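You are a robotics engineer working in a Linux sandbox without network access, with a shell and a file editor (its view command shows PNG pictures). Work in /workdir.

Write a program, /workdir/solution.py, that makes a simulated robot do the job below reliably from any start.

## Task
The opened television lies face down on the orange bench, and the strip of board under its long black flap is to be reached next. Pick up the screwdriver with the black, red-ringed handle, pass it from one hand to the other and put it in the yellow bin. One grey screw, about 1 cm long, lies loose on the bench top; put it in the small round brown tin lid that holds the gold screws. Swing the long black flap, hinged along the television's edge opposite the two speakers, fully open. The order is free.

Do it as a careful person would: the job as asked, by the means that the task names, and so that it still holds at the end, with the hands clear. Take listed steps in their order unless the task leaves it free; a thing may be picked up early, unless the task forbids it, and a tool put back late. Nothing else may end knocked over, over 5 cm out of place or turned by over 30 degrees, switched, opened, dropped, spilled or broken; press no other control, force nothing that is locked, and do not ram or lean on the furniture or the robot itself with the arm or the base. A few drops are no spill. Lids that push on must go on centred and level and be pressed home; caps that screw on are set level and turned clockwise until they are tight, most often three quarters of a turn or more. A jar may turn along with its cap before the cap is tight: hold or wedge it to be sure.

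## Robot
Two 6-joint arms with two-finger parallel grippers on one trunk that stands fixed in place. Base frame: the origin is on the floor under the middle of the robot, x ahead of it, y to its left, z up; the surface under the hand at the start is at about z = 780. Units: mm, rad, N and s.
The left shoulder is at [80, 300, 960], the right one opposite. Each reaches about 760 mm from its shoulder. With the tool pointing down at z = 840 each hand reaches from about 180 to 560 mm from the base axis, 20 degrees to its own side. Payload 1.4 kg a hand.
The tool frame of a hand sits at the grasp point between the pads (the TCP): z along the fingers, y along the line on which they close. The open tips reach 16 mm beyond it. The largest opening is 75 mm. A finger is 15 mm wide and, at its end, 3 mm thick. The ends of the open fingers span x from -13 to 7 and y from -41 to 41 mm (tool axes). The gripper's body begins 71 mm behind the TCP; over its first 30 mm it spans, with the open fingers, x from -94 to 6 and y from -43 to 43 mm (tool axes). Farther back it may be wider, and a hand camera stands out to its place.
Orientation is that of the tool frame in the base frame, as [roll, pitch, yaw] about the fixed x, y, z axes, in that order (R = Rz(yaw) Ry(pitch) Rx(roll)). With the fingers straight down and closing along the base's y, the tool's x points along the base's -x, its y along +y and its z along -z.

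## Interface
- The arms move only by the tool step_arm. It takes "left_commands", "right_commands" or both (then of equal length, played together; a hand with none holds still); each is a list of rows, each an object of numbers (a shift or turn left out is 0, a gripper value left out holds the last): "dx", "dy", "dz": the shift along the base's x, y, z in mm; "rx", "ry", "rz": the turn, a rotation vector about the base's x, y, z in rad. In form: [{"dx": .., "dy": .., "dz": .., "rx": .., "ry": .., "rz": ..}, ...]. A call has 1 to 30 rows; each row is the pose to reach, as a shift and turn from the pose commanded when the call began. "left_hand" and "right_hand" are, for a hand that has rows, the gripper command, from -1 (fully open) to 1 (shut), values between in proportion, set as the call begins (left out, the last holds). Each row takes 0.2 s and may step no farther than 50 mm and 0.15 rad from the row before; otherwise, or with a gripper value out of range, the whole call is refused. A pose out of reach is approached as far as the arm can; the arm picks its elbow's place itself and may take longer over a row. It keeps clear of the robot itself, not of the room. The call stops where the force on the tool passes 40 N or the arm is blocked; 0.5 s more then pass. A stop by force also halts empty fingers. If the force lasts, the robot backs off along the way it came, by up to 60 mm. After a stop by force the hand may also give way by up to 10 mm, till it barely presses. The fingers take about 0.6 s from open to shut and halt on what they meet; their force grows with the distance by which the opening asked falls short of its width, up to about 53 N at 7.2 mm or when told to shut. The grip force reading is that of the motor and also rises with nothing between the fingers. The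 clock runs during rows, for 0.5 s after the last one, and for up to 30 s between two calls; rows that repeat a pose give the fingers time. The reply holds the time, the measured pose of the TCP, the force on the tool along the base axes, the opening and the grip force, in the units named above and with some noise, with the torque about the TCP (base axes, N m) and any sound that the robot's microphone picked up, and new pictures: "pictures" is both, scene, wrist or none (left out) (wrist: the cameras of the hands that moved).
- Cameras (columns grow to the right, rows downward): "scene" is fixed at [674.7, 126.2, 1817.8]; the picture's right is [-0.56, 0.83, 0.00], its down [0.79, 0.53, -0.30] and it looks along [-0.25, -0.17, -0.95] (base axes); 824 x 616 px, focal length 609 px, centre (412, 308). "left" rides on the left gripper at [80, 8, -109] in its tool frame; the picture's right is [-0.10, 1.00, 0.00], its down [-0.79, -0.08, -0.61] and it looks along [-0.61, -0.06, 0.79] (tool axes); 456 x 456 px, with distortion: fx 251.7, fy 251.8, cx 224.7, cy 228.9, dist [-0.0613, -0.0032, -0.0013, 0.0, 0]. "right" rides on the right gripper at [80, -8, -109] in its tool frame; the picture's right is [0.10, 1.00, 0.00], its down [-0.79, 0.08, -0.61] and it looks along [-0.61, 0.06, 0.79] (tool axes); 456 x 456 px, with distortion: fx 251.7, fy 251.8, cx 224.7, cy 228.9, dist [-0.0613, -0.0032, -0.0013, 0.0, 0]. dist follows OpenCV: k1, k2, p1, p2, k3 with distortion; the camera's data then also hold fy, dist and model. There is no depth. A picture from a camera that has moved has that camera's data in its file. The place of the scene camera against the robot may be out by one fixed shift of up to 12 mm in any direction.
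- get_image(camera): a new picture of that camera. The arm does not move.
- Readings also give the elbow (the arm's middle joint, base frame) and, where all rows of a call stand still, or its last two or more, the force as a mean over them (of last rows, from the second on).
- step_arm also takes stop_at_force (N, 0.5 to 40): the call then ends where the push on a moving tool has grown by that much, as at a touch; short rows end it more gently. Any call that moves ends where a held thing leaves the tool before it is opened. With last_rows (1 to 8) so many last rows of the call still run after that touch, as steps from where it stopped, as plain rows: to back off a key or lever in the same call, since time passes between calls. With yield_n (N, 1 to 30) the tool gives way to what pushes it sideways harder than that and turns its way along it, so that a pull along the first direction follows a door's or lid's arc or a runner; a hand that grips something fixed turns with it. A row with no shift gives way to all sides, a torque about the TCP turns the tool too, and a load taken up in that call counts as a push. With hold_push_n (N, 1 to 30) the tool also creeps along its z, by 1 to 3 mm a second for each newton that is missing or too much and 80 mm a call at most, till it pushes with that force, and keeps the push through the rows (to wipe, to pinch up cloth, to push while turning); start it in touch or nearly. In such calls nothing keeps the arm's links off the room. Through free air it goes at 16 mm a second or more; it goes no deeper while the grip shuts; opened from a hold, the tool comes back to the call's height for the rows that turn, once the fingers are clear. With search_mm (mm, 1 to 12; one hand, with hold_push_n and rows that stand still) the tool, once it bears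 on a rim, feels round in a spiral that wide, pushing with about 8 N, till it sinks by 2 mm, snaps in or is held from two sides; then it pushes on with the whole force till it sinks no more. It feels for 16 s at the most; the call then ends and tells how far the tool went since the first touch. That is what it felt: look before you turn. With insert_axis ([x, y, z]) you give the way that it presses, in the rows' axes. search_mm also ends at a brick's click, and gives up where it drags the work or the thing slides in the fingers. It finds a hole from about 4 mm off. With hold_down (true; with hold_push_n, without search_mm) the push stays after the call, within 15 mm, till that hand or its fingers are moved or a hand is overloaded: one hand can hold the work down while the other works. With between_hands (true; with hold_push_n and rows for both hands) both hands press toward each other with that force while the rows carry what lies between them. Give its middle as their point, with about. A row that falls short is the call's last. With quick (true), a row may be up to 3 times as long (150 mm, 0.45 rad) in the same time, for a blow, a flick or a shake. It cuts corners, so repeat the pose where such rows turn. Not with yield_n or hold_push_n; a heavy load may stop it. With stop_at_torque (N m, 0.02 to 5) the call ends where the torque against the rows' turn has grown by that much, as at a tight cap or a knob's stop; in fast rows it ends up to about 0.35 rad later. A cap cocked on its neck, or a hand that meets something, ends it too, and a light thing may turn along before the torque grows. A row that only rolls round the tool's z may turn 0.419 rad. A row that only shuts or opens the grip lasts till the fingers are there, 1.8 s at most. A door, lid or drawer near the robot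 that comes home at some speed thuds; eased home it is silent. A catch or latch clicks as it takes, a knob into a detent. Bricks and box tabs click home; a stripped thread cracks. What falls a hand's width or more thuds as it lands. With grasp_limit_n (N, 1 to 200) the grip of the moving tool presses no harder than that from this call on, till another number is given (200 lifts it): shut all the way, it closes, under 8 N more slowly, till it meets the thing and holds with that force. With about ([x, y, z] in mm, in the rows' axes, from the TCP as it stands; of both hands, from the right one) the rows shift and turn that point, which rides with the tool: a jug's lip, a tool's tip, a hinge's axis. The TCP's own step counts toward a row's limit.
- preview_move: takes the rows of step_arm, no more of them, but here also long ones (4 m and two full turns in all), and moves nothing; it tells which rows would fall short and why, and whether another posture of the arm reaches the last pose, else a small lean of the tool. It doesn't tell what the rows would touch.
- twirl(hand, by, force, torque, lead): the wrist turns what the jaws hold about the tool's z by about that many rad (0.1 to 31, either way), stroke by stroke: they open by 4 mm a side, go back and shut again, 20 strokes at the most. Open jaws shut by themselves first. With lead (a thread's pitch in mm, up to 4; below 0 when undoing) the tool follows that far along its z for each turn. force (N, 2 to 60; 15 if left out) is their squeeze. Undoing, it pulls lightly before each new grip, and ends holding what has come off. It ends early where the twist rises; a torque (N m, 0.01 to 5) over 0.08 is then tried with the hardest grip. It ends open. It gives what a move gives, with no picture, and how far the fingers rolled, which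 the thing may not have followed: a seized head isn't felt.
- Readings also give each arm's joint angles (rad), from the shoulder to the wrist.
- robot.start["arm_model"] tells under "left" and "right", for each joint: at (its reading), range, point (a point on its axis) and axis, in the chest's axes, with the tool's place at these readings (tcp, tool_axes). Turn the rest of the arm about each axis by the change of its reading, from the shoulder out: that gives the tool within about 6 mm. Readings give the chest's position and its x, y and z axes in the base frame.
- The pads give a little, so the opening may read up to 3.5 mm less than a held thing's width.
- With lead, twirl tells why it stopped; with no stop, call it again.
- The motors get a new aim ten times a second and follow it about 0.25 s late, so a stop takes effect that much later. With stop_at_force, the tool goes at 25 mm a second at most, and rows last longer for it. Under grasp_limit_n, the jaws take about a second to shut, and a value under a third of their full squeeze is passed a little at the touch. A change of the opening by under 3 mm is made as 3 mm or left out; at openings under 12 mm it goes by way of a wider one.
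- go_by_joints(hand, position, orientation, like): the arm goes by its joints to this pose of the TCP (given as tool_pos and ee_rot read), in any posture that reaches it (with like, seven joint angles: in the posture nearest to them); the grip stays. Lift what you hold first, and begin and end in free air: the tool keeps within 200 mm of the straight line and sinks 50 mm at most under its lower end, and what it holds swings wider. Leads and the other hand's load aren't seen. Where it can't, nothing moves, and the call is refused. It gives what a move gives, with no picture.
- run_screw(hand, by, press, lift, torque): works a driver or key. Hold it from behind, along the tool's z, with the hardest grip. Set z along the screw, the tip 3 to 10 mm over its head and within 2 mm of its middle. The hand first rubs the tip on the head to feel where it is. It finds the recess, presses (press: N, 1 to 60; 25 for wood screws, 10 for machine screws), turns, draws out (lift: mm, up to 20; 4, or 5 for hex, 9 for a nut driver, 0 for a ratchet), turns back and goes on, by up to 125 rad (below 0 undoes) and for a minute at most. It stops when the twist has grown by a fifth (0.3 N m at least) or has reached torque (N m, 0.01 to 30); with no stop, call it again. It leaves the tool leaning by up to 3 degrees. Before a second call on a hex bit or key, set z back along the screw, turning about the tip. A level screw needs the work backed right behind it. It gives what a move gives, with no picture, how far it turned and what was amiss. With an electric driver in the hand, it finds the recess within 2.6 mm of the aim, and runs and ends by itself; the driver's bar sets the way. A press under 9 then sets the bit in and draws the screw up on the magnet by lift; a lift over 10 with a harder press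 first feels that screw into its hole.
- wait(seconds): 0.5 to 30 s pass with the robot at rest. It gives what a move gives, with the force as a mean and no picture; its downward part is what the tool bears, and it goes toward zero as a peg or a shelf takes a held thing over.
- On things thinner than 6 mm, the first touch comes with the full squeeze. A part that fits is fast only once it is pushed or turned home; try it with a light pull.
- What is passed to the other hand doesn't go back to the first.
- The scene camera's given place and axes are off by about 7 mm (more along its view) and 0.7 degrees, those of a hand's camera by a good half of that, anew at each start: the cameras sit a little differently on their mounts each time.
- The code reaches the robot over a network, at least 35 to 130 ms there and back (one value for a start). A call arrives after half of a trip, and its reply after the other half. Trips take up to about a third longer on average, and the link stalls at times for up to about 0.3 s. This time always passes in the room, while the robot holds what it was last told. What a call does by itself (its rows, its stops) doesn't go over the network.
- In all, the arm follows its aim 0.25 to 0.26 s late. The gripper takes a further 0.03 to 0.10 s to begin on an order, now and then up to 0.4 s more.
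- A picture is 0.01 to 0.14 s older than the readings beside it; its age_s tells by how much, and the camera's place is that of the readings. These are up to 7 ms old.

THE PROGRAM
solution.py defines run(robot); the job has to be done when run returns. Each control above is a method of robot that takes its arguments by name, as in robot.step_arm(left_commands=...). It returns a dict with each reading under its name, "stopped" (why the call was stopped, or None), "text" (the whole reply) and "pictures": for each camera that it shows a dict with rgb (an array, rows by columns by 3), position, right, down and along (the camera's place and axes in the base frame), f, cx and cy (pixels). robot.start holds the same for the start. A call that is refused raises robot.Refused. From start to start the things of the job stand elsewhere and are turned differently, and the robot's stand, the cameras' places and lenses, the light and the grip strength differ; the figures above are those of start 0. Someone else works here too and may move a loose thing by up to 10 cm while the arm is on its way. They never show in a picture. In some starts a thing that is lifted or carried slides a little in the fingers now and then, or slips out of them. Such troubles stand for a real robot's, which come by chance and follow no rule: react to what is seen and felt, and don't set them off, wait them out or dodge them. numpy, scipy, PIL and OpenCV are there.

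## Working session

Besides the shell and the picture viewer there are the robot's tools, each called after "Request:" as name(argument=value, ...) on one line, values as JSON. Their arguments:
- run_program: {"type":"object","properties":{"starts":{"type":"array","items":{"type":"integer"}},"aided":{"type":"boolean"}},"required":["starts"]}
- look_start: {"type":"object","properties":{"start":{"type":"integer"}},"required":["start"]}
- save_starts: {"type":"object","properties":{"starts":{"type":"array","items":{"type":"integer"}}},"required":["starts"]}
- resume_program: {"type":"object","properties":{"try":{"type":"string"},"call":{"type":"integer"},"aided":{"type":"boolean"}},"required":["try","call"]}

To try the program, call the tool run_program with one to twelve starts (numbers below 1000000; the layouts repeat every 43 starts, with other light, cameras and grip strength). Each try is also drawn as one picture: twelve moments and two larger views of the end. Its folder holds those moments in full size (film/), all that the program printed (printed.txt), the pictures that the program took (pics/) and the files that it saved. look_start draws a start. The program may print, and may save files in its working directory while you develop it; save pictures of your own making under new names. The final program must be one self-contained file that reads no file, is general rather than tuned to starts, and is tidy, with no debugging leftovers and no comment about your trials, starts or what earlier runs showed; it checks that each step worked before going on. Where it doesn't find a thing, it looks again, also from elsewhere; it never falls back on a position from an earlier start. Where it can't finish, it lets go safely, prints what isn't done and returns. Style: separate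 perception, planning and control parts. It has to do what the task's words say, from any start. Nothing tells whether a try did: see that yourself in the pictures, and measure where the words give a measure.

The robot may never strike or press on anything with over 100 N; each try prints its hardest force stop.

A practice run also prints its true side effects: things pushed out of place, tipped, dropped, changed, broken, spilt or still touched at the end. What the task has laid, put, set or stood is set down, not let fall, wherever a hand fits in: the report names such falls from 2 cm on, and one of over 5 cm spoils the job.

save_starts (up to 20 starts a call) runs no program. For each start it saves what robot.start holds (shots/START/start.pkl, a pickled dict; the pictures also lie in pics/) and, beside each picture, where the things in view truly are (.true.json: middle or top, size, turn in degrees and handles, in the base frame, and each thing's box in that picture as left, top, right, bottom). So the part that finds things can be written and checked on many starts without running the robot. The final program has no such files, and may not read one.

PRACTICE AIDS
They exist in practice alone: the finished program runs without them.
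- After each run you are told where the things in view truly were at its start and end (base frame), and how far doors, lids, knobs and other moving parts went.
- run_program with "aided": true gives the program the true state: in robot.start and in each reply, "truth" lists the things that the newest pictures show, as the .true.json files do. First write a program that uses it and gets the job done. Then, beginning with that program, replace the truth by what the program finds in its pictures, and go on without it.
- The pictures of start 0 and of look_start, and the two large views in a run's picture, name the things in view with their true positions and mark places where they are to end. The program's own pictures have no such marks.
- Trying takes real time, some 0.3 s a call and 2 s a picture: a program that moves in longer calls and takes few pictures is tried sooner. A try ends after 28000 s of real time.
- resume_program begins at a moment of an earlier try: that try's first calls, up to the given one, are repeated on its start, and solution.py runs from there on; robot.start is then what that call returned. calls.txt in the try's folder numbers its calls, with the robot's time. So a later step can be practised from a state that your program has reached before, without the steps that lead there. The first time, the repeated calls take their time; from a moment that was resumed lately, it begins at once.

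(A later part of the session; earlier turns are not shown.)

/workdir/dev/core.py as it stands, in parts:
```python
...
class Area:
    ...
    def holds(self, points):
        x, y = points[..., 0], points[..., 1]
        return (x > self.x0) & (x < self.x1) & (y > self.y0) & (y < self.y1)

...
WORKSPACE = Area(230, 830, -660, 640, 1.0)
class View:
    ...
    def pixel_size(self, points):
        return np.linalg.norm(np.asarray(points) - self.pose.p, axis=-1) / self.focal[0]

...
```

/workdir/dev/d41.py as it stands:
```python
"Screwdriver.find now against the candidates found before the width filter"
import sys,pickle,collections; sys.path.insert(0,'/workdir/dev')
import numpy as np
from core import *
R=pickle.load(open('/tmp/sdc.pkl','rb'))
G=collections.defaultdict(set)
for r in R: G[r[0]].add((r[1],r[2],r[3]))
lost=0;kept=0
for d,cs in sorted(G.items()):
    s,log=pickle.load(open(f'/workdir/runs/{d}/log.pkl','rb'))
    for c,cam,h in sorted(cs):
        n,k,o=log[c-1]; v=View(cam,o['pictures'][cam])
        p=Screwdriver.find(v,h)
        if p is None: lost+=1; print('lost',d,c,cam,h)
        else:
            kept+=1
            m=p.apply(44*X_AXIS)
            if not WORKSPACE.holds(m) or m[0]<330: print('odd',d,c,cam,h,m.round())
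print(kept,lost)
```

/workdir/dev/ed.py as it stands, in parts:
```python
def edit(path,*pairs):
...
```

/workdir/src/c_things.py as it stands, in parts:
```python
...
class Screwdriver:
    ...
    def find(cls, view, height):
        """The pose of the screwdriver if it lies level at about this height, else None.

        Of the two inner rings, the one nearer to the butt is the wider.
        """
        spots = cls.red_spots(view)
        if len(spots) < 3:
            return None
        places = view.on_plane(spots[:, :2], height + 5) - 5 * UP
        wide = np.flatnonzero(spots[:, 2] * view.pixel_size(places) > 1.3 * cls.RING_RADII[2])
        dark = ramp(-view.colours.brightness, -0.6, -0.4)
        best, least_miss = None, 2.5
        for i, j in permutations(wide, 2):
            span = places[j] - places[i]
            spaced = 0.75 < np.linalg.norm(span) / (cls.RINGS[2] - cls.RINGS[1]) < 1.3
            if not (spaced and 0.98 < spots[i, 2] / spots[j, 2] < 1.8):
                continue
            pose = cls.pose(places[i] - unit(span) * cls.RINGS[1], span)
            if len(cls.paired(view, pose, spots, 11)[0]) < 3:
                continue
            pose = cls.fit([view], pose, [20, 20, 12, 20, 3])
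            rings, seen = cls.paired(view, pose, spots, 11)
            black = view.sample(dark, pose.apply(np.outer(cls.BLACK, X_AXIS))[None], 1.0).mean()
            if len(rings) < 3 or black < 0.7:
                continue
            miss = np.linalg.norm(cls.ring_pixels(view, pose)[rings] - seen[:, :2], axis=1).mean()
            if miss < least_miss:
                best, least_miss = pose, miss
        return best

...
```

```bash
cd /workdir && cat src/a_geometry.py src/b_camera.py
```

```text
"""Television bench job for a two-armed robot.

The grey screw goes into the tin lid, the screwdriver goes from the left hand to the right and
into the yellow bin, and the television's flap is swung open.

The arms' readings are some degrees off, so each picture is registered to a map of the bench.
That gives the true pose of the hand that took it, and every grasp is steered by such pictures.

Parts: geometry, perception, planning, control, job. Units: mm and rad.
"""
from copy import copy
from dataclasses import dataclass, field
from itertools import combinations, permutations, product

import cv2
import numpy as np
from scipy import ndimage, optimize, sparse
from scipy.spatial import cKDTree
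from scipy.spatial.transform import Rotation

# =================================================================================================
# Geometry
# =================================================================================================

DEG = np.pi / 180
X_AXIS, Y_AXIS, UP = np.eye(3)
BENCH_Z = 780.0
SAFE_Z = BENCH_Z + 105                  # fingertips this high pass over everything
LADEN_Z = SAFE_Z + 30                   # the same with a screwdriver in the hand
FULL_OPENING = 75.0
TIP = np.array([0.0, 0.0, 16.0])        # middle of the fingers' ends, in the tool frame
TIP_HALF_WIDTH = 6.5


def unit(vector):
    return np.asarray(vector, float) / np.linalg.norm(vector)


def rotation(vector):
    return cv2.Rodrigues(np.asarray(vector, float))[0]


def rotation_vector(matrix):
    return cv2.Rodrigues(matrix)[0].ravel()


def heading(yaw):
    return np.array([np.cos(yaw), np.sin(yaw), 0.0])


def yaw_of(vector):
    return float(np.arctan2(vector[1], vector[0]))


def wrapped(angle):
    return (angle + np.pi) % (2 * np.pi) - np.pi


def grid(*axes):
    """All combinations of the given coordinates, one point a row."""
    return np.stack(np.meshgrid(*axes, indexing="ij"), -1).reshape(-1, len(axes)).astype(float)


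def hand_axes(yaw, lean=0.0, tilt=0.0):
    """Tool axes of a hand that points down, with its camera on the side away from `yaw`.

    The fingers lean towards `yaw` by `lean` and to the left of it by `tilt`.
    """
    return (rotation(UP * yaw) @ rotation(X_AXIS * tilt) @ rotation(-Y_AXIS * lean)
            @ np.diag([-1.0, 1.0, -1.0]))


@dataclass(frozen=True)
class Pose:
    p: np.ndarray
    R: np.ndarray

    @staticmethod
    def flat(position, yaw):
        return Pose(np.array(position, float), rotation(UP * yaw))

    @staticmethod
    def of_tip(tip, axes):
        """The tool pose that has the fingers' ends at `tip`."""
        return Pose(tip - axes @ TIP, axes)

    def __matmul__(self, other):
        return Pose(self.apply(other.p), self.R @ other.R)

    def apply(self, points):
        return np.asarray(points, float) @ self.R.T + self.p

    def local(self, points):
        return (np.asarray(points, float) - self.p) @ self.R

    def inverse(self):
        return Pose(-self.p @ self.R, self.R.T)

    def shifted(self, shift):
        return Pose(self.p + shift, self.R)

    def at_height(self, z):
        """The same pose with the fingers' ends at this height."""
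        return self.shifted((z - self.tip[2]) * UP)

    def towards(self, other, share):
        turn = rotation_vector(other.R @ self.R.T)
        return Pose(self.p + share * (other.p - self.p), rotation(share * turn) @ self.R)

    @property
    def tip(self):
        return self.apply(TIP)

    @property
    def yaw(self):
        return yaw_of(self.R[:, 0])


class Chain:
    """Kinematics of one arm."""

    JOINTS = [0, 1, 3, 4, 5, 6]
    LIMIT_MARGIN = 0.05
    LEAST_ELBOW_BEND = 0.45
    TURN_WEIGHT = 200.0

    def __init__(self, start, side):
        model = start["arm_model"][side]
        chest = Pose(np.array(start["chest position"]), np.array(start["chest axes"]).T)
        self.home = np.array(model["at"])[self.JOINTS]
        low, high = np.array(model["range"])[self.JOINTS].T
        self.low, self.high = low + self.LIMIT_MARGIN, high - self.LIMIT_MARGIN
        self.low[2] = self.LEAST_ELBOW_BEND
        self.points = chest.apply(np.array(model["point"])[self.JOINTS])
        self.axes = np.array([unit(chest.R @ a) for a in np.array(model["axis"])[self.JOINTS]])
        axes = Rotation.from_matrix(chest.R @ np.array(model["tool_axes"]).T).as_matrix()
        self.tool = Pose(chest.apply(model["tcp"]), axes)

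    def _links(self, q):
        link, axes, points = Pose(np.zeros(3), np.eye(3)), [], []
        for axis, point, angle in zip(self.axes, self.points, q - self.home):
            axes.append(link.R @ axis)
            points.append(link.apply(point))
            turn = rotation(axis * angle)
            link = link @ Pose(point - turn @ point, turn)
        return link @ self.tool, np.array(axes), np.array(points)

    def pose(self, q):
        return self._links(q)[0]

    def jacobian(self, q, point=None):
        """Shift of `point` (else of the TCP) and turn of the tool for each joint."""
        tool, axes, points = self._links(q)
        arms = (tool.p if point is None else point) - points
        return np.vstack([np.cross(axes, arms).T, axes.T])

    def distance(self, a, b):
        """The length of the way between two postures, with turns counted as arcs."""
        start, end = self.pose(a), self.pose(b)
        turn = max(np.linalg.norm(rotation_vector(end.R @ start.R.T)), abs(b - a).max())
        return max(np.linalg.norm(end.p - start.p), 260 * turn)

    def azimuth(self, point):
        """The direction in which the arm reaches out to `point`."""
        return yaw_of(np.asarray(point) - self.points[0])

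    def solve(self, goal, seed=None, error=0.0):
        """Joint readings for the tool pose `goal`, or None; true angles = readings + error."""
        q = np.array(self.home if seed is None else seed)
        weights = np.repeat([1.0, self.TURN_WEIGHT], 3)
        for _ in range(40):
            tool = self.pose(q + error)
            miss = weights * np.r_[goal.p - tool.p, rotation_vector(goal.R @ tool.R.T)]
            if np.linalg.norm(miss) < 0.02:
                return q
            J = weights[:, None] * self.jacobian(q + error)
            step = np.linalg.solve(J.T @ J + 20 * np.eye(6), J.T @ miss)
            step *= min(1.0, 0.4 / np.abs(step).max())
            q, before = np.clip(q + step, self.low, self.high), q
            if np.abs(q - before).max() < 1e-5:
                break
        return None

    def slack(self, q):
        """How far the tightest joint is from its limit."""
        return float(np.minimum(q - self.low, self.high - q).min())


# Sections of a finger from its end to its root: tool z, least and greatest tool x, thickness.
FINGER_END = [[16, -6, 6.5, 2.4], [-13, -28, 4.9, 9.4]]
FINGER_SECTIONS = [[16, -6.5, 6.5, 2.5], [-13, -35, 5.5, 9.5], [-31, -55, 6.5, 17],
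                   [-43, -75, 6.5, 25], [-49, -98, 6.5, 26], [-66, -98, 6.5, 27]]


def finger_piece(sections, side, opening):
    return np.vstack([grid([back, front], side * (opening / 2 + np.array([0, thickness])), [z])
                      for z, back, front, thickness in sections])


def hand_pieces(opening):
    """Corners of the convex pieces of a hand, in the tool frame: fingers, body, motor."""
    pieces = [finger_piece(pair, side, opening)
              for side in (-1, 1) for pair in zip(FINGER_SECTIONS, FINGER_SECTIONS[1:])]
    half_span = opening / 2 + 27
    return pieces + [grid([-98, 6], [-half_span, half_span], [-70, -58]),
                     grid([-96, 6], [-46, 46], [-88, -66]),
                     grid([-96, -14], [-30, 30], [-140, -88])]


# =================================================================================================
# Perception: cameras and the map
# =================================================================================================

@dataclass(frozen=True)
class Area:
    """A raster over the base frame's x (rows) and y (columns)."""
    x0: float
    x1: float
    y0: float
    y1: float
    step: float

    @staticmethod
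    def around(point, reach, step):
        return Area(point[0] - reach, point[0] + reach, point[1] - reach, point[1] + reach, step)

    def points(self, z):
        x, y = np.meshgrid(np.arange(self.x0, self.x1, self.step),
                           np.arange(self.y0, self.y1, self.step), indexing="ij")
        return np.stack([x, y, np.full_like(x, z)], -1)

    def holds(self, points):
        x, y = points[..., 0], points[..., 1]
        return (x > self.x0) & (x < self.x1) & (y > self.y0) & (y < self.y1)

    def point(self, row, column, z):
        return np.stack(np.broadcast_arrays(self.x0 + row * self.step,
                                            self.y0 + column * self.step, z), -1).astype(float)


WORKSPACE = Area(230, 830, -660, 640, 1.0)


class View:
    """One picture with its lens and the best known pose of its camera."""

    def __init__(self, camera, picture):
        self.camera = camera
        self.rgb = np.ascontiguousarray(picture["rgb"], dtype=np.uint8)
        axes = np.array([picture["right"], picture["down"], picture["along"]]).T
        self.pose = Pose(np.array(picture["position"], float),
                         Rotation.from_matrix(axes).as_matrix())
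        self.focal = np.array([picture["f"], picture.get("fy", picture["f"])], float)
        self.centre = np.array([picture["cx"], picture["cy"]], float)
        self.distortion = np.array(picture.get("dist", np.zeros(5)), float)
        self.free = np.ones(self.rgb.shape[:2], np.uint8)       # 0 where the own hand is seen
        yellow = cv2.morphologyEx(np.uint8(self.colours.yellow > 0.5), cv2.MORPH_OPEN, disc(2))
        self.yellow_patches = cv2.dilate(yellow, disc(2))

    @property
    def colours(self):
        return Colours(self.rgb)

    def from_tool(self):
        """This hand camera's view with the tool frame in place of the base frame."""
        view = copy(self)
        view.pose = self.tool.inverse() @ self.pose
        return view

    def project(self, points):
        """Pixels of base-frame points; those far outside the field of view land off the picture."""
        local = self.pose.local(points)
        depth = np.maximum(local[..., 2], 1e-3)
        x, y = local[..., 0] / depth, local[..., 1] / depth
        k1, k2, p1, p2, k3 = self.distortion
        r2 = np.minimum(x * x + y * y, 2.5)
        gain = 1 + r2 * (k1 + r2 * (k2 + r2 * k3))
        bent = np.stack([x * gain + 2 * p1 * x * y + p2 * (r2 + 2 * x * x),
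                         y * gain + 2 * p2 * x * y + p1 * (r2 + 2 * y * y)], -1)
        return np.clip(bent * self.focal + self.centre, -1e4, 1e4)

    def slopes(self, pixels):
        """x/z and y/z, in the camera's axes, of the rays through these pixels."""
        lens = np.array([[self.focal[0], 0, self.centre[0]], [0, self.focal[1], self.centre[1]],
                         [0, 0, 1]])
        pixels = np.asarray(pixels, float).reshape(-1, 1, 2)
        return cv2.undistortPoints(pixels, lens, self.distortion).reshape(-1, 2)

    def rays(self, pixels):
        slopes = self.slopes(pixels)
        return np.c_[slopes, np.ones(len(slopes))] @ self.pose.R.T

    def on_plane(self, pixels, z):
        rays = self.rays(pixels)
        return self.pose.p + rays * ((z - self.pose.p[2]) / rays[:, 2])[:, None]

    def sample(self, image, points, outside=0.0):
        """Values of `image`, which lies over this picture, at a 2-D array of base-frame points."""
        pixels = self.project(points).astype(np.float32)
        return cv2.remap(image, pixels, None, cv2.INTER_LINEAR, borderValue=(outside,) * 4)

    def pixel_size(self, points):
        return np.linalg.norm(np.asarray(points) - self.pose.p, axis=-1) / self.focal[0]

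    def outline(self, pieces, margin=0):
        """Mask of the pixels that convex pieces (corners in the base frame) cover."""
        mask = np.zeros(self.rgb.shape[:2], np.uint8)
        for corners in pieces:
            a, b = np.triu_indices(len(corners), 1)
            between = [corners[a] + share * (corners[b] - corners[a]) for share in (0.33, 0.67)]
            points = np.vstack([corners] + between)
            points = points[self.pose.local(points)[:, 2] > 10]
            if len(points) > 2:
                cv2.fillConvexPoly(mask, cv2.convexHull(self.project(points).astype(np.int32)), 1)
        return cv2.dilate(mask, disc(margin)) if margin else mask


def disc(radius):
    return cv2.getStructuringElement(cv2.MORPH_ELLIPSE, (2 * int(radius) + 1,) * 2)


def blurred(image, sigma):
    return cv2.GaussianBlur(image, (0, 0), sigma)


def ramp(value, low, high):
    return np.clip((value - low) / (high - low), 0, 1)


def band(value, low, high, soft):
    return ramp(value, low - soft, low + soft) * ramp(-value, -high - soft, -high + soft)


class Colours:
    """For each pixel of a picture, how alike it is (0 to 1) to the colours of the scene."""

    def __init__(self, rgb):
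        self.rgb = blurred(rgb.astype(np.float32) / 255, 0.7)
        hue, self.saturation, self.value = cv2.split(cv2.cvtColor(self.rgb, cv2.COLOR_RGB2HSV))
        self.hue = (hue + 180) % 360 - 180
        self.light = max(float(np.percentile(self.value, 90)), 0.3)

    @property
    def orange(self):
        return band(self.hue, 9, 28, 2) * ramp(self.saturation, 0.5, 0.6)

    @property
    def wood(self):
        return band(self.hue, 15, 50, 3) * band(self.saturation, 0.17, 0.57, 0.03)

    @property
    def bench(self):
        """Paint or wood, in light or shade."""
        return band(self.hue, 3, 60, 3) * ramp(self.saturation, 0.08, 0.16)

    @property
    def yellow(self):
        return band(self.hue, 26, 65, 3) * ramp(self.saturation * self.hue / 60, 0.26, 0.36)

    @property
    def brightness(self):
        return self.value / self.light

    @property
    def teal(self):
        return ramp(abs(self.hue), 150, 165) * ramp(self.saturation, 0.35, 0.55)

    @property
    def red(self):
        red, green, blue = cv2.split(self.rgb / self.light)
        return ramp(red - green - 2.5 * np.maximum(green - blue, 0), 0.04, 0.3)


class Outline:
    """Measures how well the outline of a convex body lies on an edge in a picture."""

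    SAMPLES = 96

    def __init__(self, view, likeness, free, width):
        self.view, self.width = view, width
        self.image = blurred(np.dstack([likeness, free]).astype(np.float32), 0.7 * width)

    def steps(self, corners):
        """Along the outline: the rise of the likeness on the way in, and whether that is seen."""
        hull = cv2.convexHull(self.view.project(corners).astype(np.float32))[:, 0]
        sides = np.roll(hull, -1, 0) - hull
        lengths = np.linalg.norm(sides, axis=1) + 1e-6
        ends = np.cumsum(lengths)
        stations = (np.arange(self.SAMPLES) + 0.5) / self.SAMPLES * ends[-1]
        k = np.searchsorted(ends, stations)
        along = sides[k] / lengths[k, None]
        points = hull[k] + along * (stations - ends[k] + lengths[k])[:, None]
< truncated lines 393-408 >
...x, -best.fun


def measure_mount(views, mount):
    """The camera's pose in the tool frame, from the open fingers' dark ends in its pictures."""
    lens = copy(views[0])
    darkness = np.max([view.rgb.max(2) for view in views], 0) / -100
    tips = [finger_piece(FINGER_END, side, FULL_OPENING) for side in (-1, 1)]

    def changed(change):
        return Pose(mount.p + change[:3], mount.R @ rotation(UP * change[3] / 40))

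    def score(change):
        lens.pose = changed(change)
        return sum(map(outline.contrast, tips)) - 1e-4 * change @ change

    change = np.zeros(4)
    for width in (6, 3, 1.5):
        outline = Outline(lens, darkness, np.ones_like(darkness), width)
        change, _ = climb(score, change, width / 2)
    return changed(change)


def bench_front(view):
    """A point on the bench's front edge: a bare strip of wood lies before the orange paint."""
    area, strip_width = Area(200, 560, -600, -40, 2.0), 72
    share = view.sample(view.colours.orange, area.points(BENCH_Z)).mean(1)
    row = ndimage.gaussian_filter1d(share, 3, order=1).argmax()
    return area.point(row, 150, BENCH_Z) - strip_width * X_AXIS


@dataclass(frozen=True)
class Posture:
    """An arm's joint readings, and the history that decides where in its play each joint is."""
    q: np.ndarray
    flank: np.ndarray = field(default_factory=lambda: np.zeros(6))
    travel: np.ndarray = field(default_factory=lambda: np.zeros(6))

    def moved_to(self, q):
        change = q - self.q
        return Posture(q, np.clip(self.flank + change / 0.005, -1, 1), self.travel + abs(change))


class Features:
    """Key points of a view, found in the picture as it looks from straight above."""

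    HEIGHT = BENCH_Z + 5
    HAND_RANGE = 430
    BARE_FROM = -40             # the television, which can look like wood, lies left of this y

    def __init__(self, view):
        area = WORKSPACE
        if view.camera != "scene":
            x, y = view.pose.p[:2]
            reach = self.HAND_RANGE
            area = Area(max(area.x0, x - reach), min(area.x1, x + reach),
                        max(area.y0, y - reach), min(area.y1, y + reach), 0.8)
        plane = area.points(self.HEIGHT)
        usable = view.sample(view.free & ~view.yellow_patches, plane)
        if view.camera != "scene":
            usable[np.linalg.norm(plane - view.pose.p, axis=-1) > self.HAND_RANGE] = 0
        left, top, width, height = cv2.boundingRect(usable)
        self.places, self.descriptors = np.zeros((0, 3)), np.zeros((0, 128), np.float32)
        if min(width, height) > 30:
            window = np.s_[top:top + height, left:left + width]
            grey = view.sample(cv2.cvtColor(view.rgb, cv2.COLOR_RGB2GRAY), plane[window])
            mask = cv2.erode(usable[window], disc(6), borderValue=0)
            detector = cv2.SIFT_create(2500, contrastThreshold=0.012)
            keys, found = detector.detectAndCompute(grey, mask)
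            if keys:
                columns, rows = np.array([key.pt for key in keys]).T - 0.25
                self.places = area.point(rows + top, columns + left, self.HEIGHT)
                self.descriptors = np.sqrt(found / found.sum(1, keepdims=True))
        self.landmarks = np.full(len(self.places), -1)
        self.slopes, self.on_bench = np.zeros((0, 2)), np.zeros(0, bool)
        if len(self.places):
            self.slopes = view.slopes(view.project(self.places))
            colours = view.colours
            share = blurred(colours.orange + colours.wood, 7)
            self.on_bench = ((view.sample(share, self.places[None])[0] > 0.8)
                             & (self.places[:, 1] < self.BARE_FROM))

    def matches(self, other, gate, front):
        """Index pairs of alike points, behind x = `front`, on one of up to two common planes."""
        if min(len(self.places), len(other.places)) < 12:
            return np.zeros((0, 2), int)
        mine, theirs = self.places[:, :2], other.places[:, :2]
        likeness = self.descriptors @ other.descriptors.T
        for axis in (0, 1):
            likeness[abs(mine[:, None, axis] - theirs[None, :, axis]) > gate] = 0
        likeness[:, theirs[:, 0] < front] = 0
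        i, j = np.arange(len(mine)), likeness.argmax(1)
        pairs = np.c_[i, j][(likeness.argmax(0)[j] == i) & (likeness[i, j] > 0.88)]
        kept = [pairs[:0]]
        for _ in range(2):
            if len(pairs) < 12:
                break
            warp, inliers = cv2.findHomography(mine[pairs[:, 0]], theirs[pairs[:, 1]],
                                               cv2.RANSAC, 2.5)
            if warp is None or inliers.sum() < 12:
                break
            inliers = inliers.ravel() > 0
            kept.append(pairs[inliers])
            pairs = pairs[~inliers]
        return np.vstack(kept)


class Map:
    """Landmarks and camera poses, adjusted together.

    Each view has six unknowns: the errors of its arm's joint readings, or the shift and turn of
    the scene camera. Their prior ties the views of one arm together, so that the same model also
    predicts the error for postures from which no picture was taken.
    """

    OFFSET = np.array([0.7, 0.6, 0.7, 2.5, 2.5, 3.5]) * DEG      # fixed for a run
    PLAY = np.array([0.15, 0.2, 0.2, 0.2, 0.4, 0.2]) * DEG       # follows the last motion
    DRIFT = np.array([0.12, 0.15, 0.15, 0.2, 0.3, 0.2]) * DEG    # wanders as the joint travels
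    DRIFT_TRAVEL = 0.15
    JITTER = 0.04 * DEG
    SCENE_ERROR = np.array([10, 10, 14, 0.7 * DEG, 0.7 * DEG, 0.7 * DEG])
    PIXEL_NOISE = 0.5
    PAIRS_PER_VIEW = 5
    MATCHES_PER_PAIR = 90

    def __init__(self, chains):
        self.chains = chains
        self.mounts, self.calibrated = {}, set()
        self.views, self._front = [], None
        self.landmarks = np.zeros((0, 3))
        self.on_bench = np.zeros(0, bool)
        self.random = np.random.default_rng(0)

    def _covariance(self, a, b):
        """For each joint, the covariance of its reading errors at two lists of postures."""
        flank_a, flank_b = (np.array([p.flank for p in ps]).T for ps in (a, b))
        travel_a, travel_b = (np.array([p.travel for p in ps]).T for ps in (a, b))
        apart = abs(travel_a[:, :, None] - travel_b[:, None])
        offset, play, drift = (s[:, None, None] ** 2 for s in (self.OFFSET, self.PLAY, self.DRIFT))
        return (offset + play * flank_a[:, :, None] * flank_b[:, None]
                + drift * np.exp(-apart / self.DRIFT_TRAVEL))

    def _information(self, views):
        postures = [view.posture for view in views]
        return np.linalg.inv(self._covariance(postures, postures)
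                             + self.JITTER ** 2 * np.eye(len(views)))

    def views_of(self, camera):
        return [view for view in self.views if view.camera == camera]

    def joint_error(self, side, posture):
        """True minus read joint angles that are to be expected in this posture."""
        views = self.views_of(side)
        if not views:
            return np.zeros(6)
        link = self._covariance([posture], [view.posture for view in views])[:, 0]
        errors = np.array([view.error for view in views]).T
        return np.einsum("jn,jnm,jm->j", link, self._information(views), errors)

    def _place(self, view):
        """Sets the view's pose from its error; returns how the pose changes with the error."""
        if view.camera == "scene":
            view.pose = Pose(view.given.p + view.error[:3], rotation(view.error[3:]) @ view.given.R)
            return np.eye(6)
        chain, q = self.chains[view.camera], view.posture.q + view.error
        view.tool = chain.pose(q)
        view.pose = view.tool @ self.mounts[view.camera]
        return chain.jacobian(q, view.pose.p)

    def add_scene(self, view):
        """The scene camera is fixed: only its first picture enters the map."""
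        if self.views_of("scene"):
            view.pose = self.overview.pose
        else:
            view.given, view.error = view.pose, np.zeros(6)
            self._front = view.pose.local(bench_front(view))
            self._register(view)
        return view

    @property
    def overview(self):
        """The scene camera's first view, with both arms out of the way."""
        return self.views_of("scene")[0]

    @property
    def front(self):
        """The x of the bench's front edge."""
        return self.overview.pose.apply(self._front)[0]

    def add_hand(self, view, posture, pieces, register=True):
        """Places a hand camera's picture; `pieces` are the hand and its load, in the tool frame."""
        view.posture, view.pieces = posture, pieces
        view.error = self.joint_error(view.camera, posture)
        self._place(view)
        self._mask(view)
        if register:
            self._register(view)
        return view

    def _mask(self, view):
        margin = 2 if view.camera in self.calibrated else 15
        view.free = 1 - view.outline([view.tool.apply(piece) for piece in view.pieces], margin)

    def calibrate(self, side):
        """Corrects a hand camera's mount from the pictures so far, all with the hand open."""
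        self.mounts[side] = measure_mount(self.views_of(side), self.mounts[side])
        self.calibrated.add(side)
        self.adjust()
        for view in self.views_of(side):
            self._place(view)
            self._mask(view)

    def _register(self, view):
        view.features = new = Features(view)
        gate = 35 if len(self.views_of(view.camera)) > 1 else 70
        for other in self._neighbours(view):
            old = other.features
            pairs = self.random.permutation(new.matches(old, gate, self.front + 8))
            pairs = pairs[new.landmarks[pairs[:, 0]] < 0]
            order = np.argsort(-1 * (old.landmarks[pairs[:, 1]] >= 0) - old.on_bench[pairs[:, 1]],
                               kind="stable")
            mine, theirs = pairs[order][:self.MATCHES_PER_PAIR].T
            fresh = theirs[old.landmarks[theirs] < 0]
            old.landmarks[fresh] = len(self.landmarks) + np.arange(len(fresh))
            self.landmarks = np.vstack([self.landmarks, old.places[fresh]])
            self.on_bench = np.r_[self.on_bench, old.on_bench[fresh]]
            new.landmarks[mine] = old.landmarks[theirs]
        self.views.append(view)
        self.adjust()

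    def _neighbours(self, view):
        """Earlier views that show much the same, the scene camera's among them."""
        places = view.features.places
        if not len(places):
            return []
        hands = [other for other in self.views
                 if other.camera != "scene" and len(other.features.places)]
        tree = cKDTree(places)
        shared = [np.isfinite(tree.query(other.features.places, distance_upper_bound=12)[0]).sum()
                  / (150 + np.linalg.norm(other.pose.p - view.pose.p)) for other in hands]
        best = [hands[k] for k in np.argsort(shared)[::-1][:self.PAIRS_PER_VIEW]]
        return self.views_of("scene") + best

    def adjust(self):
        """Robust Gauss-Newton over all view errors and landmarks."""
        if not len(self.landmarks):
            return
        seen = [view.features.landmarks >= 0 for view in self.views]
        owner = np.concatenate([np.full(s.sum(), k) for k, s in enumerate(seen)])
        mark = np.concatenate([v.features.landmarks[s] for v, s in zip(self.views, seen)])
        slopes = np.vstack([v.features.slopes[s] for v, s in zip(self.views, seen)])
        prior = self._prior()
        for tolerance in (30, 8, 3, 1.5, 1.5):
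            self._step(owner, mark, slopes, prior, np.where(owner == len(seen) - 1, tolerance,
                                                            min(tolerance, 3)))
        for view in self.views:
            self._place(view)
            known = view.features.landmarks >= 0
            rays = np.c_[view.features.slopes, np.ones(len(known))] @ view.pose.R.T
            reach = (Features.HEIGHT - view.pose.p[2]) / rays[:, 2]
            view.features.places = view.pose.p + rays * reach[:, None]

    def _prior(self):
        prior = np.zeros((len(self.views), 6, len(self.views), 6))
        for camera in {view.camera for view in self.views}:
            index = [k for k, view in enumerate(self.views) if view.camera == camera]
            blocks = (self.SCENE_ERROR[:, None, None] ** -2.0 if camera == "scene"
                      else self._information(self.views_of(camera)))
            for joint, block in enumerate(blocks):
                prior[:, joint, :, joint][np.ix_(index, index)] = block
        return prior.reshape(6 * len(self.views), -1)

    def _step(self, owner, mark, slopes, prior, tolerance):
        """One Gauss-Newton step; view `owner` sees landmark `mark` at `slopes`."""
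        motion = np.array([self._place(view) for view in self.views])[owner]
        axes = np.array([view.pose.R for view in self.views])[owner]
        scale = np.array([view.focal[0] for view in self.views])[owner] / self.PIXEL_NOISE
        arm = self.landmarks[mark] - np.array([view.pose.p for view in self.views])[owner]
        local = np.einsum("ni,nij->nj", arm, axes)
        depth = np.maximum(local[:, 2:], 20)
        expected = local[:, :2] / depth
        miss = (expected - slopes) * scale[:, None]
        weight = 1 / np.sqrt(1 + (miss ** 2).sum(1) / tolerance ** 2)
        by_point = (axes[:, :, :2] - axes[:, :, 2:] * expected[:, None]).swapaxes(1, 2)
        by_point = by_point * (scale * weight / depth[:, 0])[:, None, None]
        by_view = np.concatenate([-by_point, np.cross(by_point, arm[:, None])], 2) @ motion
        miss = (miss * weight[:, None]).ravel()

        rows, count = np.arange(len(mark) + 1), len(self.landmarks)
        A = sparse.bsr_array((by_view, owner, rows), shape=(len(miss), len(prior))).tocsr()
        B = sparse.bsr_array((by_point, mark, rows), shape=(len(miss), 3 * count)).tocsr()
        height = self.landmarks[:, 2] - np.where(self.on_bench, BENCH_Z, BENCH_Z + 15)
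        stiffness = np.where(self.on_bench, 1 / (0.3 ** 2 + height ** 2 / 4), 1 / 150 ** 2)
        blocks = np.zeros((count, 3, 3)) + 1e-6 * np.eye(3)
        np.add.at(blocks, mark, by_point.swapaxes(1, 2) @ by_point)
        blocks[:, 2, 2] += stiffness
        pull = B.T @ miss + np.outer(stiffness * height, UP).ravel()
        inverse = sparse.bsr_array((np.linalg.inv(blocks), np.arange(count), np.arange(count + 1)))
        coupling = A.T @ B
        reduced = coupling @ inverse.tocsr()
        errors = np.concatenate([view.error for view in self.views])
        step = -np.linalg.solve((A.T @ A - reduced @ coupling.T).toarray() + prior,
                                A.T @ miss + prior @ errors - reduced @ pull)
        self.landmarks = self.landmarks - (inverse @ (pull + coupling.T @ step)).reshape(-1, 3)
        for view, change in zip(self.views, step.reshape(-1, 6)):
            view.error = view.error + change
```

```bash
cd /workdir && python3 - <<'E'
import sys; sys.path.insert(0,'dev')
from ed import edit
edit('c_things.py',
("""        wide = np.flatnonzero(spots[:, 2] * view.pixel_size(places) > 1.3 * cls.RING_RADII[2])
""","""        wide = spots[:, 2] * view.pixel_size(places) > 1.3 * cls.RING_RADII[2]
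"""),
("permutations(wide, 2)","permutations(np.flatnonzero(wide & WORKSPACE.holds(places)), 2)"))
E
dev/build.sh dev/x3.py; python3 dev/d41.py; cat src/d_planning.py src/e_control.py
```

```text
219 0


# =================================================================================================
# Planning
# =================================================================================================

@dataclass(frozen=True)
class Block:
    """An upright box that reaches down without end; its pose is the middle of its top."""
    pose: Pose
    half_length: float
    half_width: float

    @staticmethod
    def on(frame, x, y, top, half_length, half_width):
        middle = frame.apply([x, y, 0])
        return Block(Pose(np.array([*middle[:2], top]), frame.R), half_length, half_width)

    @staticmethod
    def behind(edge, place, top):
        """A block that begins at the point `edge` and faces `place`."""
        return Block.on(Pose.flat(edge, yaw_of(edge - place)), 20, 0, top, 20, 20)

    def distance(self, points):
        local = self.pose.local(points)
        beyond = np.c_[abs(local[:, :2]) - [self.half_length, self.half_width], local[:, 2]]
        return np.linalg.norm(np.maximum(beyond, 0), axis=1) + np.minimum(beyond.max(1), 0)


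class Layout:
    """Where the things were last seen, and the room that they take."""

    TELEVISION_TOP = BENCH_Z + 19

    def __init__(self):
        self.flap = self.bin = self.lid = None

    def television(self):
        """Its back, its main board and the row of speakers."""
        if self.flap is None:
            return []
        return [Block.on(self.flap, -172, 0, self.TELEVISION_TOP, 178, 276),
                Block.on(self.flap, -198, -48, BENCH_Z + 46, 90, 96),
                Block.on(self.flap, -318, 0, BENCH_Z + 40, 20, 185)]

    def bin_walls(self):
        if self.bin is None:
            return []
        length, width, wall = Bin.HALF_LENGTH, Bin.HALF_WIDTH, Bin.WALL / 2
        top = BENCH_Z + Bin.HEIGHT
        return [block for side in (-1, 1)
                for block in (Block.on(self.bin, side * (length - wall), 0, top, wall, width),
                              Block.on(self.bin, 0, side * (width - wall), top, length, wall))]

    def blocks(self, with_lid=True):
        bench = Block(Pose.flat([0, 0, BENCH_Z], 0), np.inf, np.inf)
        blocks = [bench] + self.television() + self.bin_walls()
        if with_lid and self.lid is not None:
            blocks += [Block.on(Pose.flat(self.lid, yaw), 0, 0, BENCH_Z + Lid.HEIGHT,
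                                Lid.RADIUS, Lid.RADIUS / 2) for yaw in np.arange(3) * 60 * DEG]
        return blocks

    def floor_at(self, point):
        """The height of the surface under a point: the television's back, or the bench."""
        on_top = any(block.distance([[*point[:2], BENCH_Z]])[0] < 0 for block in self.television())
        return self.TELEVISION_TOP if on_top else BENCH_Z

    def in_bin(self, points):
        local = abs(self.bin.local(points))
        return (local[..., 0] < Bin.HALF_LENGTH) & (local[..., 1] < Bin.HALF_WIDTH)

    def on_open_bench(self, points):
        """Which points lie to the right of the television, and neither in the lid nor the bin."""
        clear = (self.flap.local(points)[..., 1] < Flap.SIDE - 10) & ~self.in_bin(points)
        return clear & (np.linalg.norm((points - self.lid)[..., :2], axis=-1) > Lid.RADIUS + 8)

    def free_spots(self):
        """Places to set something down: the television's bare corner, then the open bench."""
        bench = grid([-220, -140], range(-360, -700, -70), [BENCH_Z - Flap.HINGE_Z])
        bench = self.flap.apply(bench)
        corner = self.flap.apply([-220, -215, self.TELEVISION_TOP - Flap.HINGE_Z])
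        return [corner, *bench[~self.in_bin(bench)]]


def spread_over(pieces, spacing=7.0):
    """Points all over convex pieces, their corners among them."""
    points = []
    for corners in pieces:
        for a, b in combinations(corners, 2):
            points.append(np.linspace(a, b, int(np.linalg.norm(b - a) / spacing) + 2))
    points = np.vstack(pieces + points)
    return points[np.unique(np.round(points / spacing), axis=0, return_index=True)[1]]


class Body:
    """A hand with its camera, its wrist and its load, as points in the tool frame."""

    CAMERA = np.array([80.0, 0, -109])
    FIXED = [grid([70, 104], [-26, 26], [-136, -102]), grid([0, 80], [-12, 12], [-150, -125]),
             np.vstack([circle(65, z, 8) - 44 * X_AXIS for z in (-200, -150)])]
    NEAR_TIP = 35

    def __init__(self, opening, load=()):
        hand = spread_over(hand_pieces(opening) + self.FIXED)
        self.points = np.vstack([hand, spread_over(list(load))]) if load else hand
        from_tip = np.linalg.norm(self.points - TIP, axis=1)
        self.upper = from_tip > self.NEAR_TIP + opening / 2
        self.upper[len(hand):] = False
        self.doubt = 0.03 * from_tip

    def lowest(self, axes):
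        """Height of the lowest point over the middle of the fingers' ends."""
        return float(((self.points - TIP) @ axes[2]).min())

    def landed(self, pose, floor):
        """The pose moved up or down till the lowest point is at the height `floor`."""
        return pose.at_height(floor - self.lowest(pose.R))

    def clearance(self, pose, blocks, may_land=True):
        """The least gap to the blocks; the fingers and the load may land on those beneath them."""
        points = pose.apply(self.points)
        bottom, gaps = points[:, 2].min(), []
        for block in blocks:
            beneath = may_land and block.pose.p[2] < bottom + 3
            chosen = self.upper if beneath else slice(None)
            gaps.append((block.distance(points[chosen]) - self.doubt[chosen]).min())
        return min(gaps)

    def sight(self, pose, blocks):
        """By how much the camera's line of sight to the fingers' ends passes the blocks."""
        line = pose.apply(np.linspace(TIP, self.CAMERA, 40)[3:])
        return min((block.distance(line).min() for block in blocks), default=np.inf)


def best_pose(arm, options, body, blocks, screens=()):
    """Of (cost, pose) options the cheapest one that is clear, in reach and not behind `screens`.

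    One that may graze a block is taken only where there is no other.
    """
    rated = []
    for cost, pose in options:
        gap = body.clearance(pose, blocks)
        if gap > -4:
            cost += max(18 - gap, 0) ** 2 / 40 + 100 * max(2 - gap, 0)
            rated.append((cost + 8 * (body.sight(pose, screens) < 6), pose))
    for _, pose in sorted(rated, key=lambda option: option[0]):
        if arm.reaches(pose) and arm.reaches(pose.at_height(SAFE_Z)):
            return pose
    raise Trouble(f"the {arm.side} hand has no clear way to {np.round(options[0][1].tip)}")


def hover_pose(arm, tip, turn):
    """A pose that looks down from `tip`, as upright as can be and if possible turned by `turn`."""
    for share, lean in product((1, 0), range(0, 55, 5)):
        pose = Pose.of_tip(tip, hand_axes(arm.chain.azimuth(tip) + share * turn, lean * DEG))
        if arm.reaches(pose):
            return pose
    return Pose.of_tip(tip - 60 * heading(arm.chain.azimuth(tip)), pose.R)


def pinch_options(arm, point, opening, depth):
    """Hand poses with `point` between the pads and the fingers' lowest corner `depth` under it."""
    azimuth, options = arm.chain.azimuth(point), []
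    corners = grid([-TIP_HALF_WIDTH, TIP_HALF_WIDTH], [-opening / 2, opening / 2], [0])
    for turn, lean, tilt in product(range(-105, 106, 15), range(-20, 41, 10), range(-20, 21, 10)):
        axes = hand_axes(azimuth + turn * DEG, lean * DEG, tilt * DEG)
        height = -depth - (corners @ axes[2]).min()
        behind = axes[:, 2] * height / axes[2, 2]
        cost = (turn / 90) ** 2 + (lean / 14) ** 2 + (tilt / 8) ** 2
        options.append((cost, Pose.of_tip(point + behind, axes)))
    return options


def handle_grasp(screwdriver, station, axes, beyond=6.5):
    """The pose that has the handle between the pads, `station` mm from its butt."""
    return Pose.of_tip(screwdriver.apply(station * X_AXIS) + beyond * axes[:, 2], axes)


def handle_options(arm, screwdriver, stations):
    """Grasps of a lying screwdriver; `stations` has one for each way round that the hand can be."""
    options = []
    for way, lean, tilt in product(stations, range(-10, 31, 5), range(-25, 26, 5)):
        yaw = yaw_of(-way * screwdriver.R[:, 0])
        turn = wrapped(yaw - arm.chain.azimuth(screwdriver.p)) / DEG
        cost = (turn / 90) ** 2 + (lean / 12) ** 2 + (tilt / 9) ** 2 + 30 * (way < 0)
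        axes = hand_axes(yaw, lean * DEG, tilt * DEG)
        options.append((cost, handle_grasp(screwdriver, stations[way], axes, 6.5 - abs(tilt) / 5)))
    return options


def holding_level(held, station, point, axes):
    """The tool pose for a held screwdriver with its `station` at `point`.

    `axes` are those of a hand that would hold it squarely across its fingers.
    """
    along = held.R[:, 0] * np.sign(held.R[0, 0])
    across = unit(Y_AXIS - along * along[1])
    tool = axes @ np.array([along, across, np.cross(along, across)])
    return Pose(point - tool @ held.apply(station * X_AXIS), tool)


def bin_options(arm, bin, held, body):
    """Tool poses that lay a held screwdriver on the floor of the bin."""
    options = []
    for half_turn, skew, shift, pitch, tilt in product((0, 180), (-20, 0, 20), (-12, 0, 12),
                                                       (-8, 0, 8), (-10, 0, 10)):
        yaw = bin.yaw + (half_turn + skew) * DEG
        turn = wrapped(yaw - arm.chain.azimuth(bin.p)) / DEG
        pose = holding_level(held, Screwdriver.LENGTH / 2, bin.apply(shift * X_AXIS),
                             hand_axes(yaw, pitch * DEG, tilt * DEG))
        cost = (turn / 90) ** 2 + abs(skew) / 20 + abs(shift) / 24 + abs(pitch) / 3 + abs(tilt) / 10
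        options.append((cost, body.landed(pose, BENCH_Z + Bin.WALL)))
    return options


def resting_options(arm, places, held, body):
    """Tool poses that lay a held screwdriver down, best with its tip towards the arm."""
    options = []
    for (rank, place), turn, pitch in product(enumerate(places), range(-110, 111, 10), (0, 10)):
        azimuth = arm.chain.azimuth(place)
        pose = holding_level(held, Screwdriver.HANDLE / 2, place,
                             hand_axes(azimuth + turn * DEG, pitch * DEG))
        away = (pose @ held).R[:, 0] @ heading(azimuth)
        options.append((10 * away + pitch / 5 + rank / 2, body.landed(pose, place[2])))
    return options


@dataclass(frozen=True)
class Handover:
    """Both hands hold the handle from above, each tilted to its own side, at its two ends."""
    giver: Pose
    taker_axes: np.ndarray

    TILT, TAKER_LEAN = 55 * DEG, 25 * DEG
    HEIGHT = BENCH_Z + 68

    @classmethod
    def plan(cls, giver, taker, layout, held, station):
        """Over the bare part of the television, low and as far from its edge as the arms allow."""
        body, blocks = Body(giver.opening, giver.load), layout.blocks()
        middle = layout.flap.apply([-200, -215, 0])
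        for back, pitch, rise in product(range(0, 160, 20), (0, 10), (0, 20, 40)):
            point = np.array([middle[0] - back, middle[1], cls.HEIGHT + rise])
            pitched = rotation(-Y_AXIS * pitch * DEG)
            giver_axes, taker_axes = (pitched @ hand_axes(0, 0, s * cls.TILT) for s in (-1, 1))
            pose = holding_level(held, Screwdriver.HANDLE / 2, point, giver_axes)
            taker_axes = taker_axes @ rotation(-Y_AXIS * cls.TAKER_LEAN)
            grasp = handle_grasp(pose @ held, station, taker_axes)
            if (giver.reaches(pose) and taker.reaches(grasp)
                    and body.clearance(pose, blocks, may_land=False) > 12
                    and Body(FULL_OPENING / 2).clearance(grasp, blocks, may_land=False) > 12):
                return cls(pose, taker_axes)
        raise Trouble("the hands have no clear place to meet")


def travel_height(body, start, goal, blocks, least):
    """The lowest height of the fingers' ends, from `least` up, at which the way is clear."""
    way = [start.towards(goal, share) for share in np.linspace(0, 1, 12)]
    for height in np.arange(least, SAFE_Z, 10):
        if all(body.clearance(pose.at_height(height), blocks, may_land=False) > 10 for pose in way):
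            return height
    return SAFE_Z


# =================================================================================================
# Control
# =================================================================================================

class Trouble(Exception):
    """A step that did not work out."""


class Halted(Trouble):
    """The robot ended a move by itself."""


def succeeds(action, *arguments, **options):
    """Does something, and reports rather than raises what goes wrong."""
    try:
        action(*arguments, **options)
    except Exception as trouble:
        print(f"{type(trouble).__name__}: {trouble}")
        return False
    return True


class Arm:
    """Moves one arm to true poses, against its joints' friction and reading errors."""

    FRICTION = np.array([4, 13, 10, 7, 3, 5]) * 1e-3     # how far each joint trails its command
    STILL = 0.0006                                       # joint changes below this are left out
    MOST_ROWS, LONGEST_ROW = 30, 36
    TOUCH_STEP = 2.0

    def __init__(self, rig, side):
        self.rig, self.side = rig, side
        self.chain = rig.map.chains[side]
        self.posture = Posture(self.chain.home)
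        self.sense()
        self.command = self.posture.q
        self.friction, self.sag = self.FRICTION.copy(), np.zeros(6)
        self.drive = np.zeros(6)                         # the way each joint was last driven
        self.shut, self.load = False, []

    def reading(self, name):
        return self.rig.readings[f"{self.side}_{name}"]

    def read_pose(self):
        return Pose(np.array(self.reading("tool_pos"), float),
                    Rotation.from_euler("xyz", self.reading("ee_rot")).as_matrix())

    def sense(self):
        q = np.array(self.reading("joint angles"))[Chain.JOINTS]
        tool, read = self.chain.pose(q), self.read_pose()
        miss = np.r_[read.p - tool.p, rotation_vector(read.R @ tool.R.T)]
        weights = np.repeat([1 / 0.1, 1 / 0.0005], 3)
        J = weights[:, None] * self.chain.jacobian(q)
        q = q + np.linalg.solve(J.T @ J + np.eye(6) / 0.001 ** 2, J.T @ (weights * miss))
        self.posture = self.posture.moved_to(q)

    @property
    def opening(self):
        return float(self.reading("opening"))

    @property
    def holding(self):
        return self.shut and self.opening > 0.8

    @property
    def error(self):
        return self.rig.map.joint_error(self.side, self.posture)

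    @property
    def pose(self):
        return self.chain.pose(self.posture.q + self.error)

    def solve(self, goal):
        """Joint readings that put the tool truly at `goal`, or None."""
        error = self.error
        q = self.chain.solve(goal, self.posture.q, error)
        return self.chain.solve(goal, self.chain.home, error) if q is None else q

    def reaches(self, goal):
        """Whether `goal` is in reach with room to spare for corrections."""
        q = self.solve(goal)
        return q is not None and self.chain.slack(q) > 0.12 and q[2] > 0.75

    def _play(self, targets, **options):
        """Sends joint commands as rows."""
        commands = []
        for a, b in zip([self.command] + targets, targets):
            count = int(self.chain.distance(a, b) / self.LONGEST_ROW) + 2
            commands += list(np.linspace(a, b, count)[1:])
        for first in range(0, len(commands), self.MOST_ROWS):
            part = commands[first:first + self.MOST_ROWS]
            origin, rows = self.chain.pose(self.command), []
            for pose in map(self.chain.pose, part):
                change = np.r_[pose.p - origin.p, rotation_vector(pose.R @ origin.R.T)]
                rows.append(dict(zip(("dx", "dy", "dz", "rx", "ry", "rz"), map(float, change))))
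            reply = self.rig.call("step_arm", **{f"{self.side}_commands": rows}, **options)
            self.command = part[-1]
            reasons = [reply["stopped"], *(f"{k}: {v}" for k, v in reply.items() if "reach" in k)]
            if any(reasons):
                self.command, self.drive = self.posture.q + self.sag, np.zeros(6)
                raise Halted("; ".join(filter(None, reasons)))

    def move(self, goal, speed=130.0, learn=True):
        """Takes the fingers' ends to `goal` on a straight line, at about `speed` mm/s."""
        first, last, error, tip = self.posture.q, self.solve(goal), self.error, self.pose.tip
        if last is None:
            raise Trouble(f"the {self.side} hand cannot reach {np.round(goal.tip)}")
        count = int(max(np.linalg.norm(goal.tip - tip) / 25, abs(last - first).max() / 0.15)) + 2
        shares, corners, posture = np.linspace(0, 1, count), [first], self.posture
        for share in shares[1:]:
            q = first + share * (last - first)
            pose = Pose.of_tip(tip + share * (goal.tip - tip), self.chain.pose(q + error).R)
            straight = self.chain.solve(pose, q, error)
            corners.append(q if straight is None else straight)
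            posture = posture.moved_to(corners[-1])
        change = self.rig.map.joint_error(self.side, posture) - error
        self._follow(corners - np.outer(shares, change), speed, learn)

    def _follow(self, corners, speed, learn):
        """Each joint's command leads it by what friction takes, as learnt from the readings."""
        lengths = [self.chain.distance(a, b) + 1e-6 for a, b in zip(corners, corners[1:])]
        way = np.r_[0, np.cumsum(lengths)]
        count = int(np.ceil(way[-1] / (0.2 * speed)))
        steps = np.ones(count) if count < 2 else np.r_[0.5, np.ones(count - 1), 0.4, 0.15]
        stations = np.cumsum(steps) / steps.sum() * way[-1]
        path = np.array([np.interp(stations, way, joint) for joint in corners.T]).T

        lead, anchor, sense = self.command - self.posture.q, self.posture.q, np.zeros(6)
        commands = []
        for q in path:
            moves = abs(q - anchor) > self.STILL
            sense = np.where(moves, np.sign(q - anchor), sense)
            anchor = np.where(moves, q, anchor)
            lead = np.where(moves, self.sag + sense * self.friction, lead)
            commands.append(q + lead)
        self.drive = np.where(sense, sense, self.drive)
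        self._play(commands + commands[-1:])
        if learn:
            short = np.clip((corners[-1] - self.posture.q) * abs(sense), -0.02, 0.02)
            self.sag = self.sag + 0.4 * short
            self.friction = np.clip(self.friction + 0.2 * sense * short,
                                    0.3 * self.FRICTION, 2.5 * self.FRICTION)

    def settle(self, goal, tolerance):
        if np.linalg.norm(self.pose.tip - goal.tip) > tolerance:
            self.move(goal, 50)

    def nudge(self, shift):
        """Shifts the command as it stands; returns how far the fingers' ends followed."""
        before = self.chain.pose(self.posture.q).tip
        jacobian = self.chain.jacobian(self.posture.q + self.error, self.pose.tip)
        change = np.linalg.solve(jacobian, np.r_[shift, 0, 0, 0])
        drive = np.where(abs(change) > self.STILL, np.sign(change), self.drive)
        change, self.drive = change + 0.8 * (drive - self.drive) * self.friction, drive
        self._play([self.command + change] * 2)
        return self.chain.pose(self.posture.q).tip - before

    def creep(self, goal, direction, step):
        """Takes the fingers' ends along a line to the point `goal`; False if they are held back."""
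        gains = []
        while (ahead := (goal - self.pose.tip) @ direction) > 0.3 * step:
            aside = goal - self.pose.tip - ahead * direction
            off = np.linalg.norm(aside)
            aside *= np.clip(off - 0.8, 0, 0.5 * step) / (off + 1e-6)
            stride = max(min(step, ahead), step / 2)
            try:
                gains.append(self.nudge(stride * direction + aside) @ direction / stride)
            except Halted:
                return False
            under_way = sum(gains) > 1.2 or len(gains) > 6
            if under_way and len(gains) > 2 and sum(gains[-2:]) < 0.45 and sum(gains[-3:]) < 1.6:
                note('    held back', np.round(gains, 1))
                return False
        return True

    def touch_down(self, most, above=None):
        """Sinks, towards the point `above` if given, till something holds the hand back (True)."""
        tip = self.pose.tip
        x, y, _ = tip if above is None else above
        return not self.creep(np.array([x, y, tip[2] - most]), -UP, self.TOUCH_STEP)

    def grip(self, opening):
        """Sets the opening; 0 shuts the fingers on what is between them."""
        self.shut, self.load = opening == 0, []
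        command = float(np.clip(1 - 2 * opening / FULL_OPENING, -1, 1))
        for _ in range(3):
            if succeeds(self._play, [self.command] * 4, **{f"{self.side}_hand": command}):
                break

    def look(self, register=True):
        picture = self.rig.call("get_image", camera=self.side)["pictures"][self.side]
        pieces = hand_pieces(self.opening) + self.load
        return self.rig.map.add_hand(View(self.side, picture), self.posture, pieces, register)


class Rig:
    """The robot's two arms, its readings and its map."""

    def __init__(self, robot):
        self.robot = robot
        self.readings = dict(robot.start)
        self.map = Map({side: Chain(robot.start, side) for side in ("left", "right")})
        self.left, self.right = self.arms = Arm(self, "left"), Arm(self, "right")
        for arm in self.arms:
            camera = View(arm.side, robot.start["pictures"][arm.side]).pose
            self.map.mounts[arm.side] = arm.read_pose().inverse() @ camera

    def call(self, control, **arguments):
        try:
            reply = getattr(self.robot, control)(**arguments)
        except self.robot.Refused as refusal:
            raise Trouble(f"{control} was refused: {refusal}") from refusal
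        if "t" in reply:
            self.readings = dict(reply)
            for arm in self.arms:
                arm.sense()
        return reply

    def look(self):
        picture = self.call("get_image", camera="scene")["pictures"]["scene"]
        return self.map.add_scene(View("scene", picture))
```

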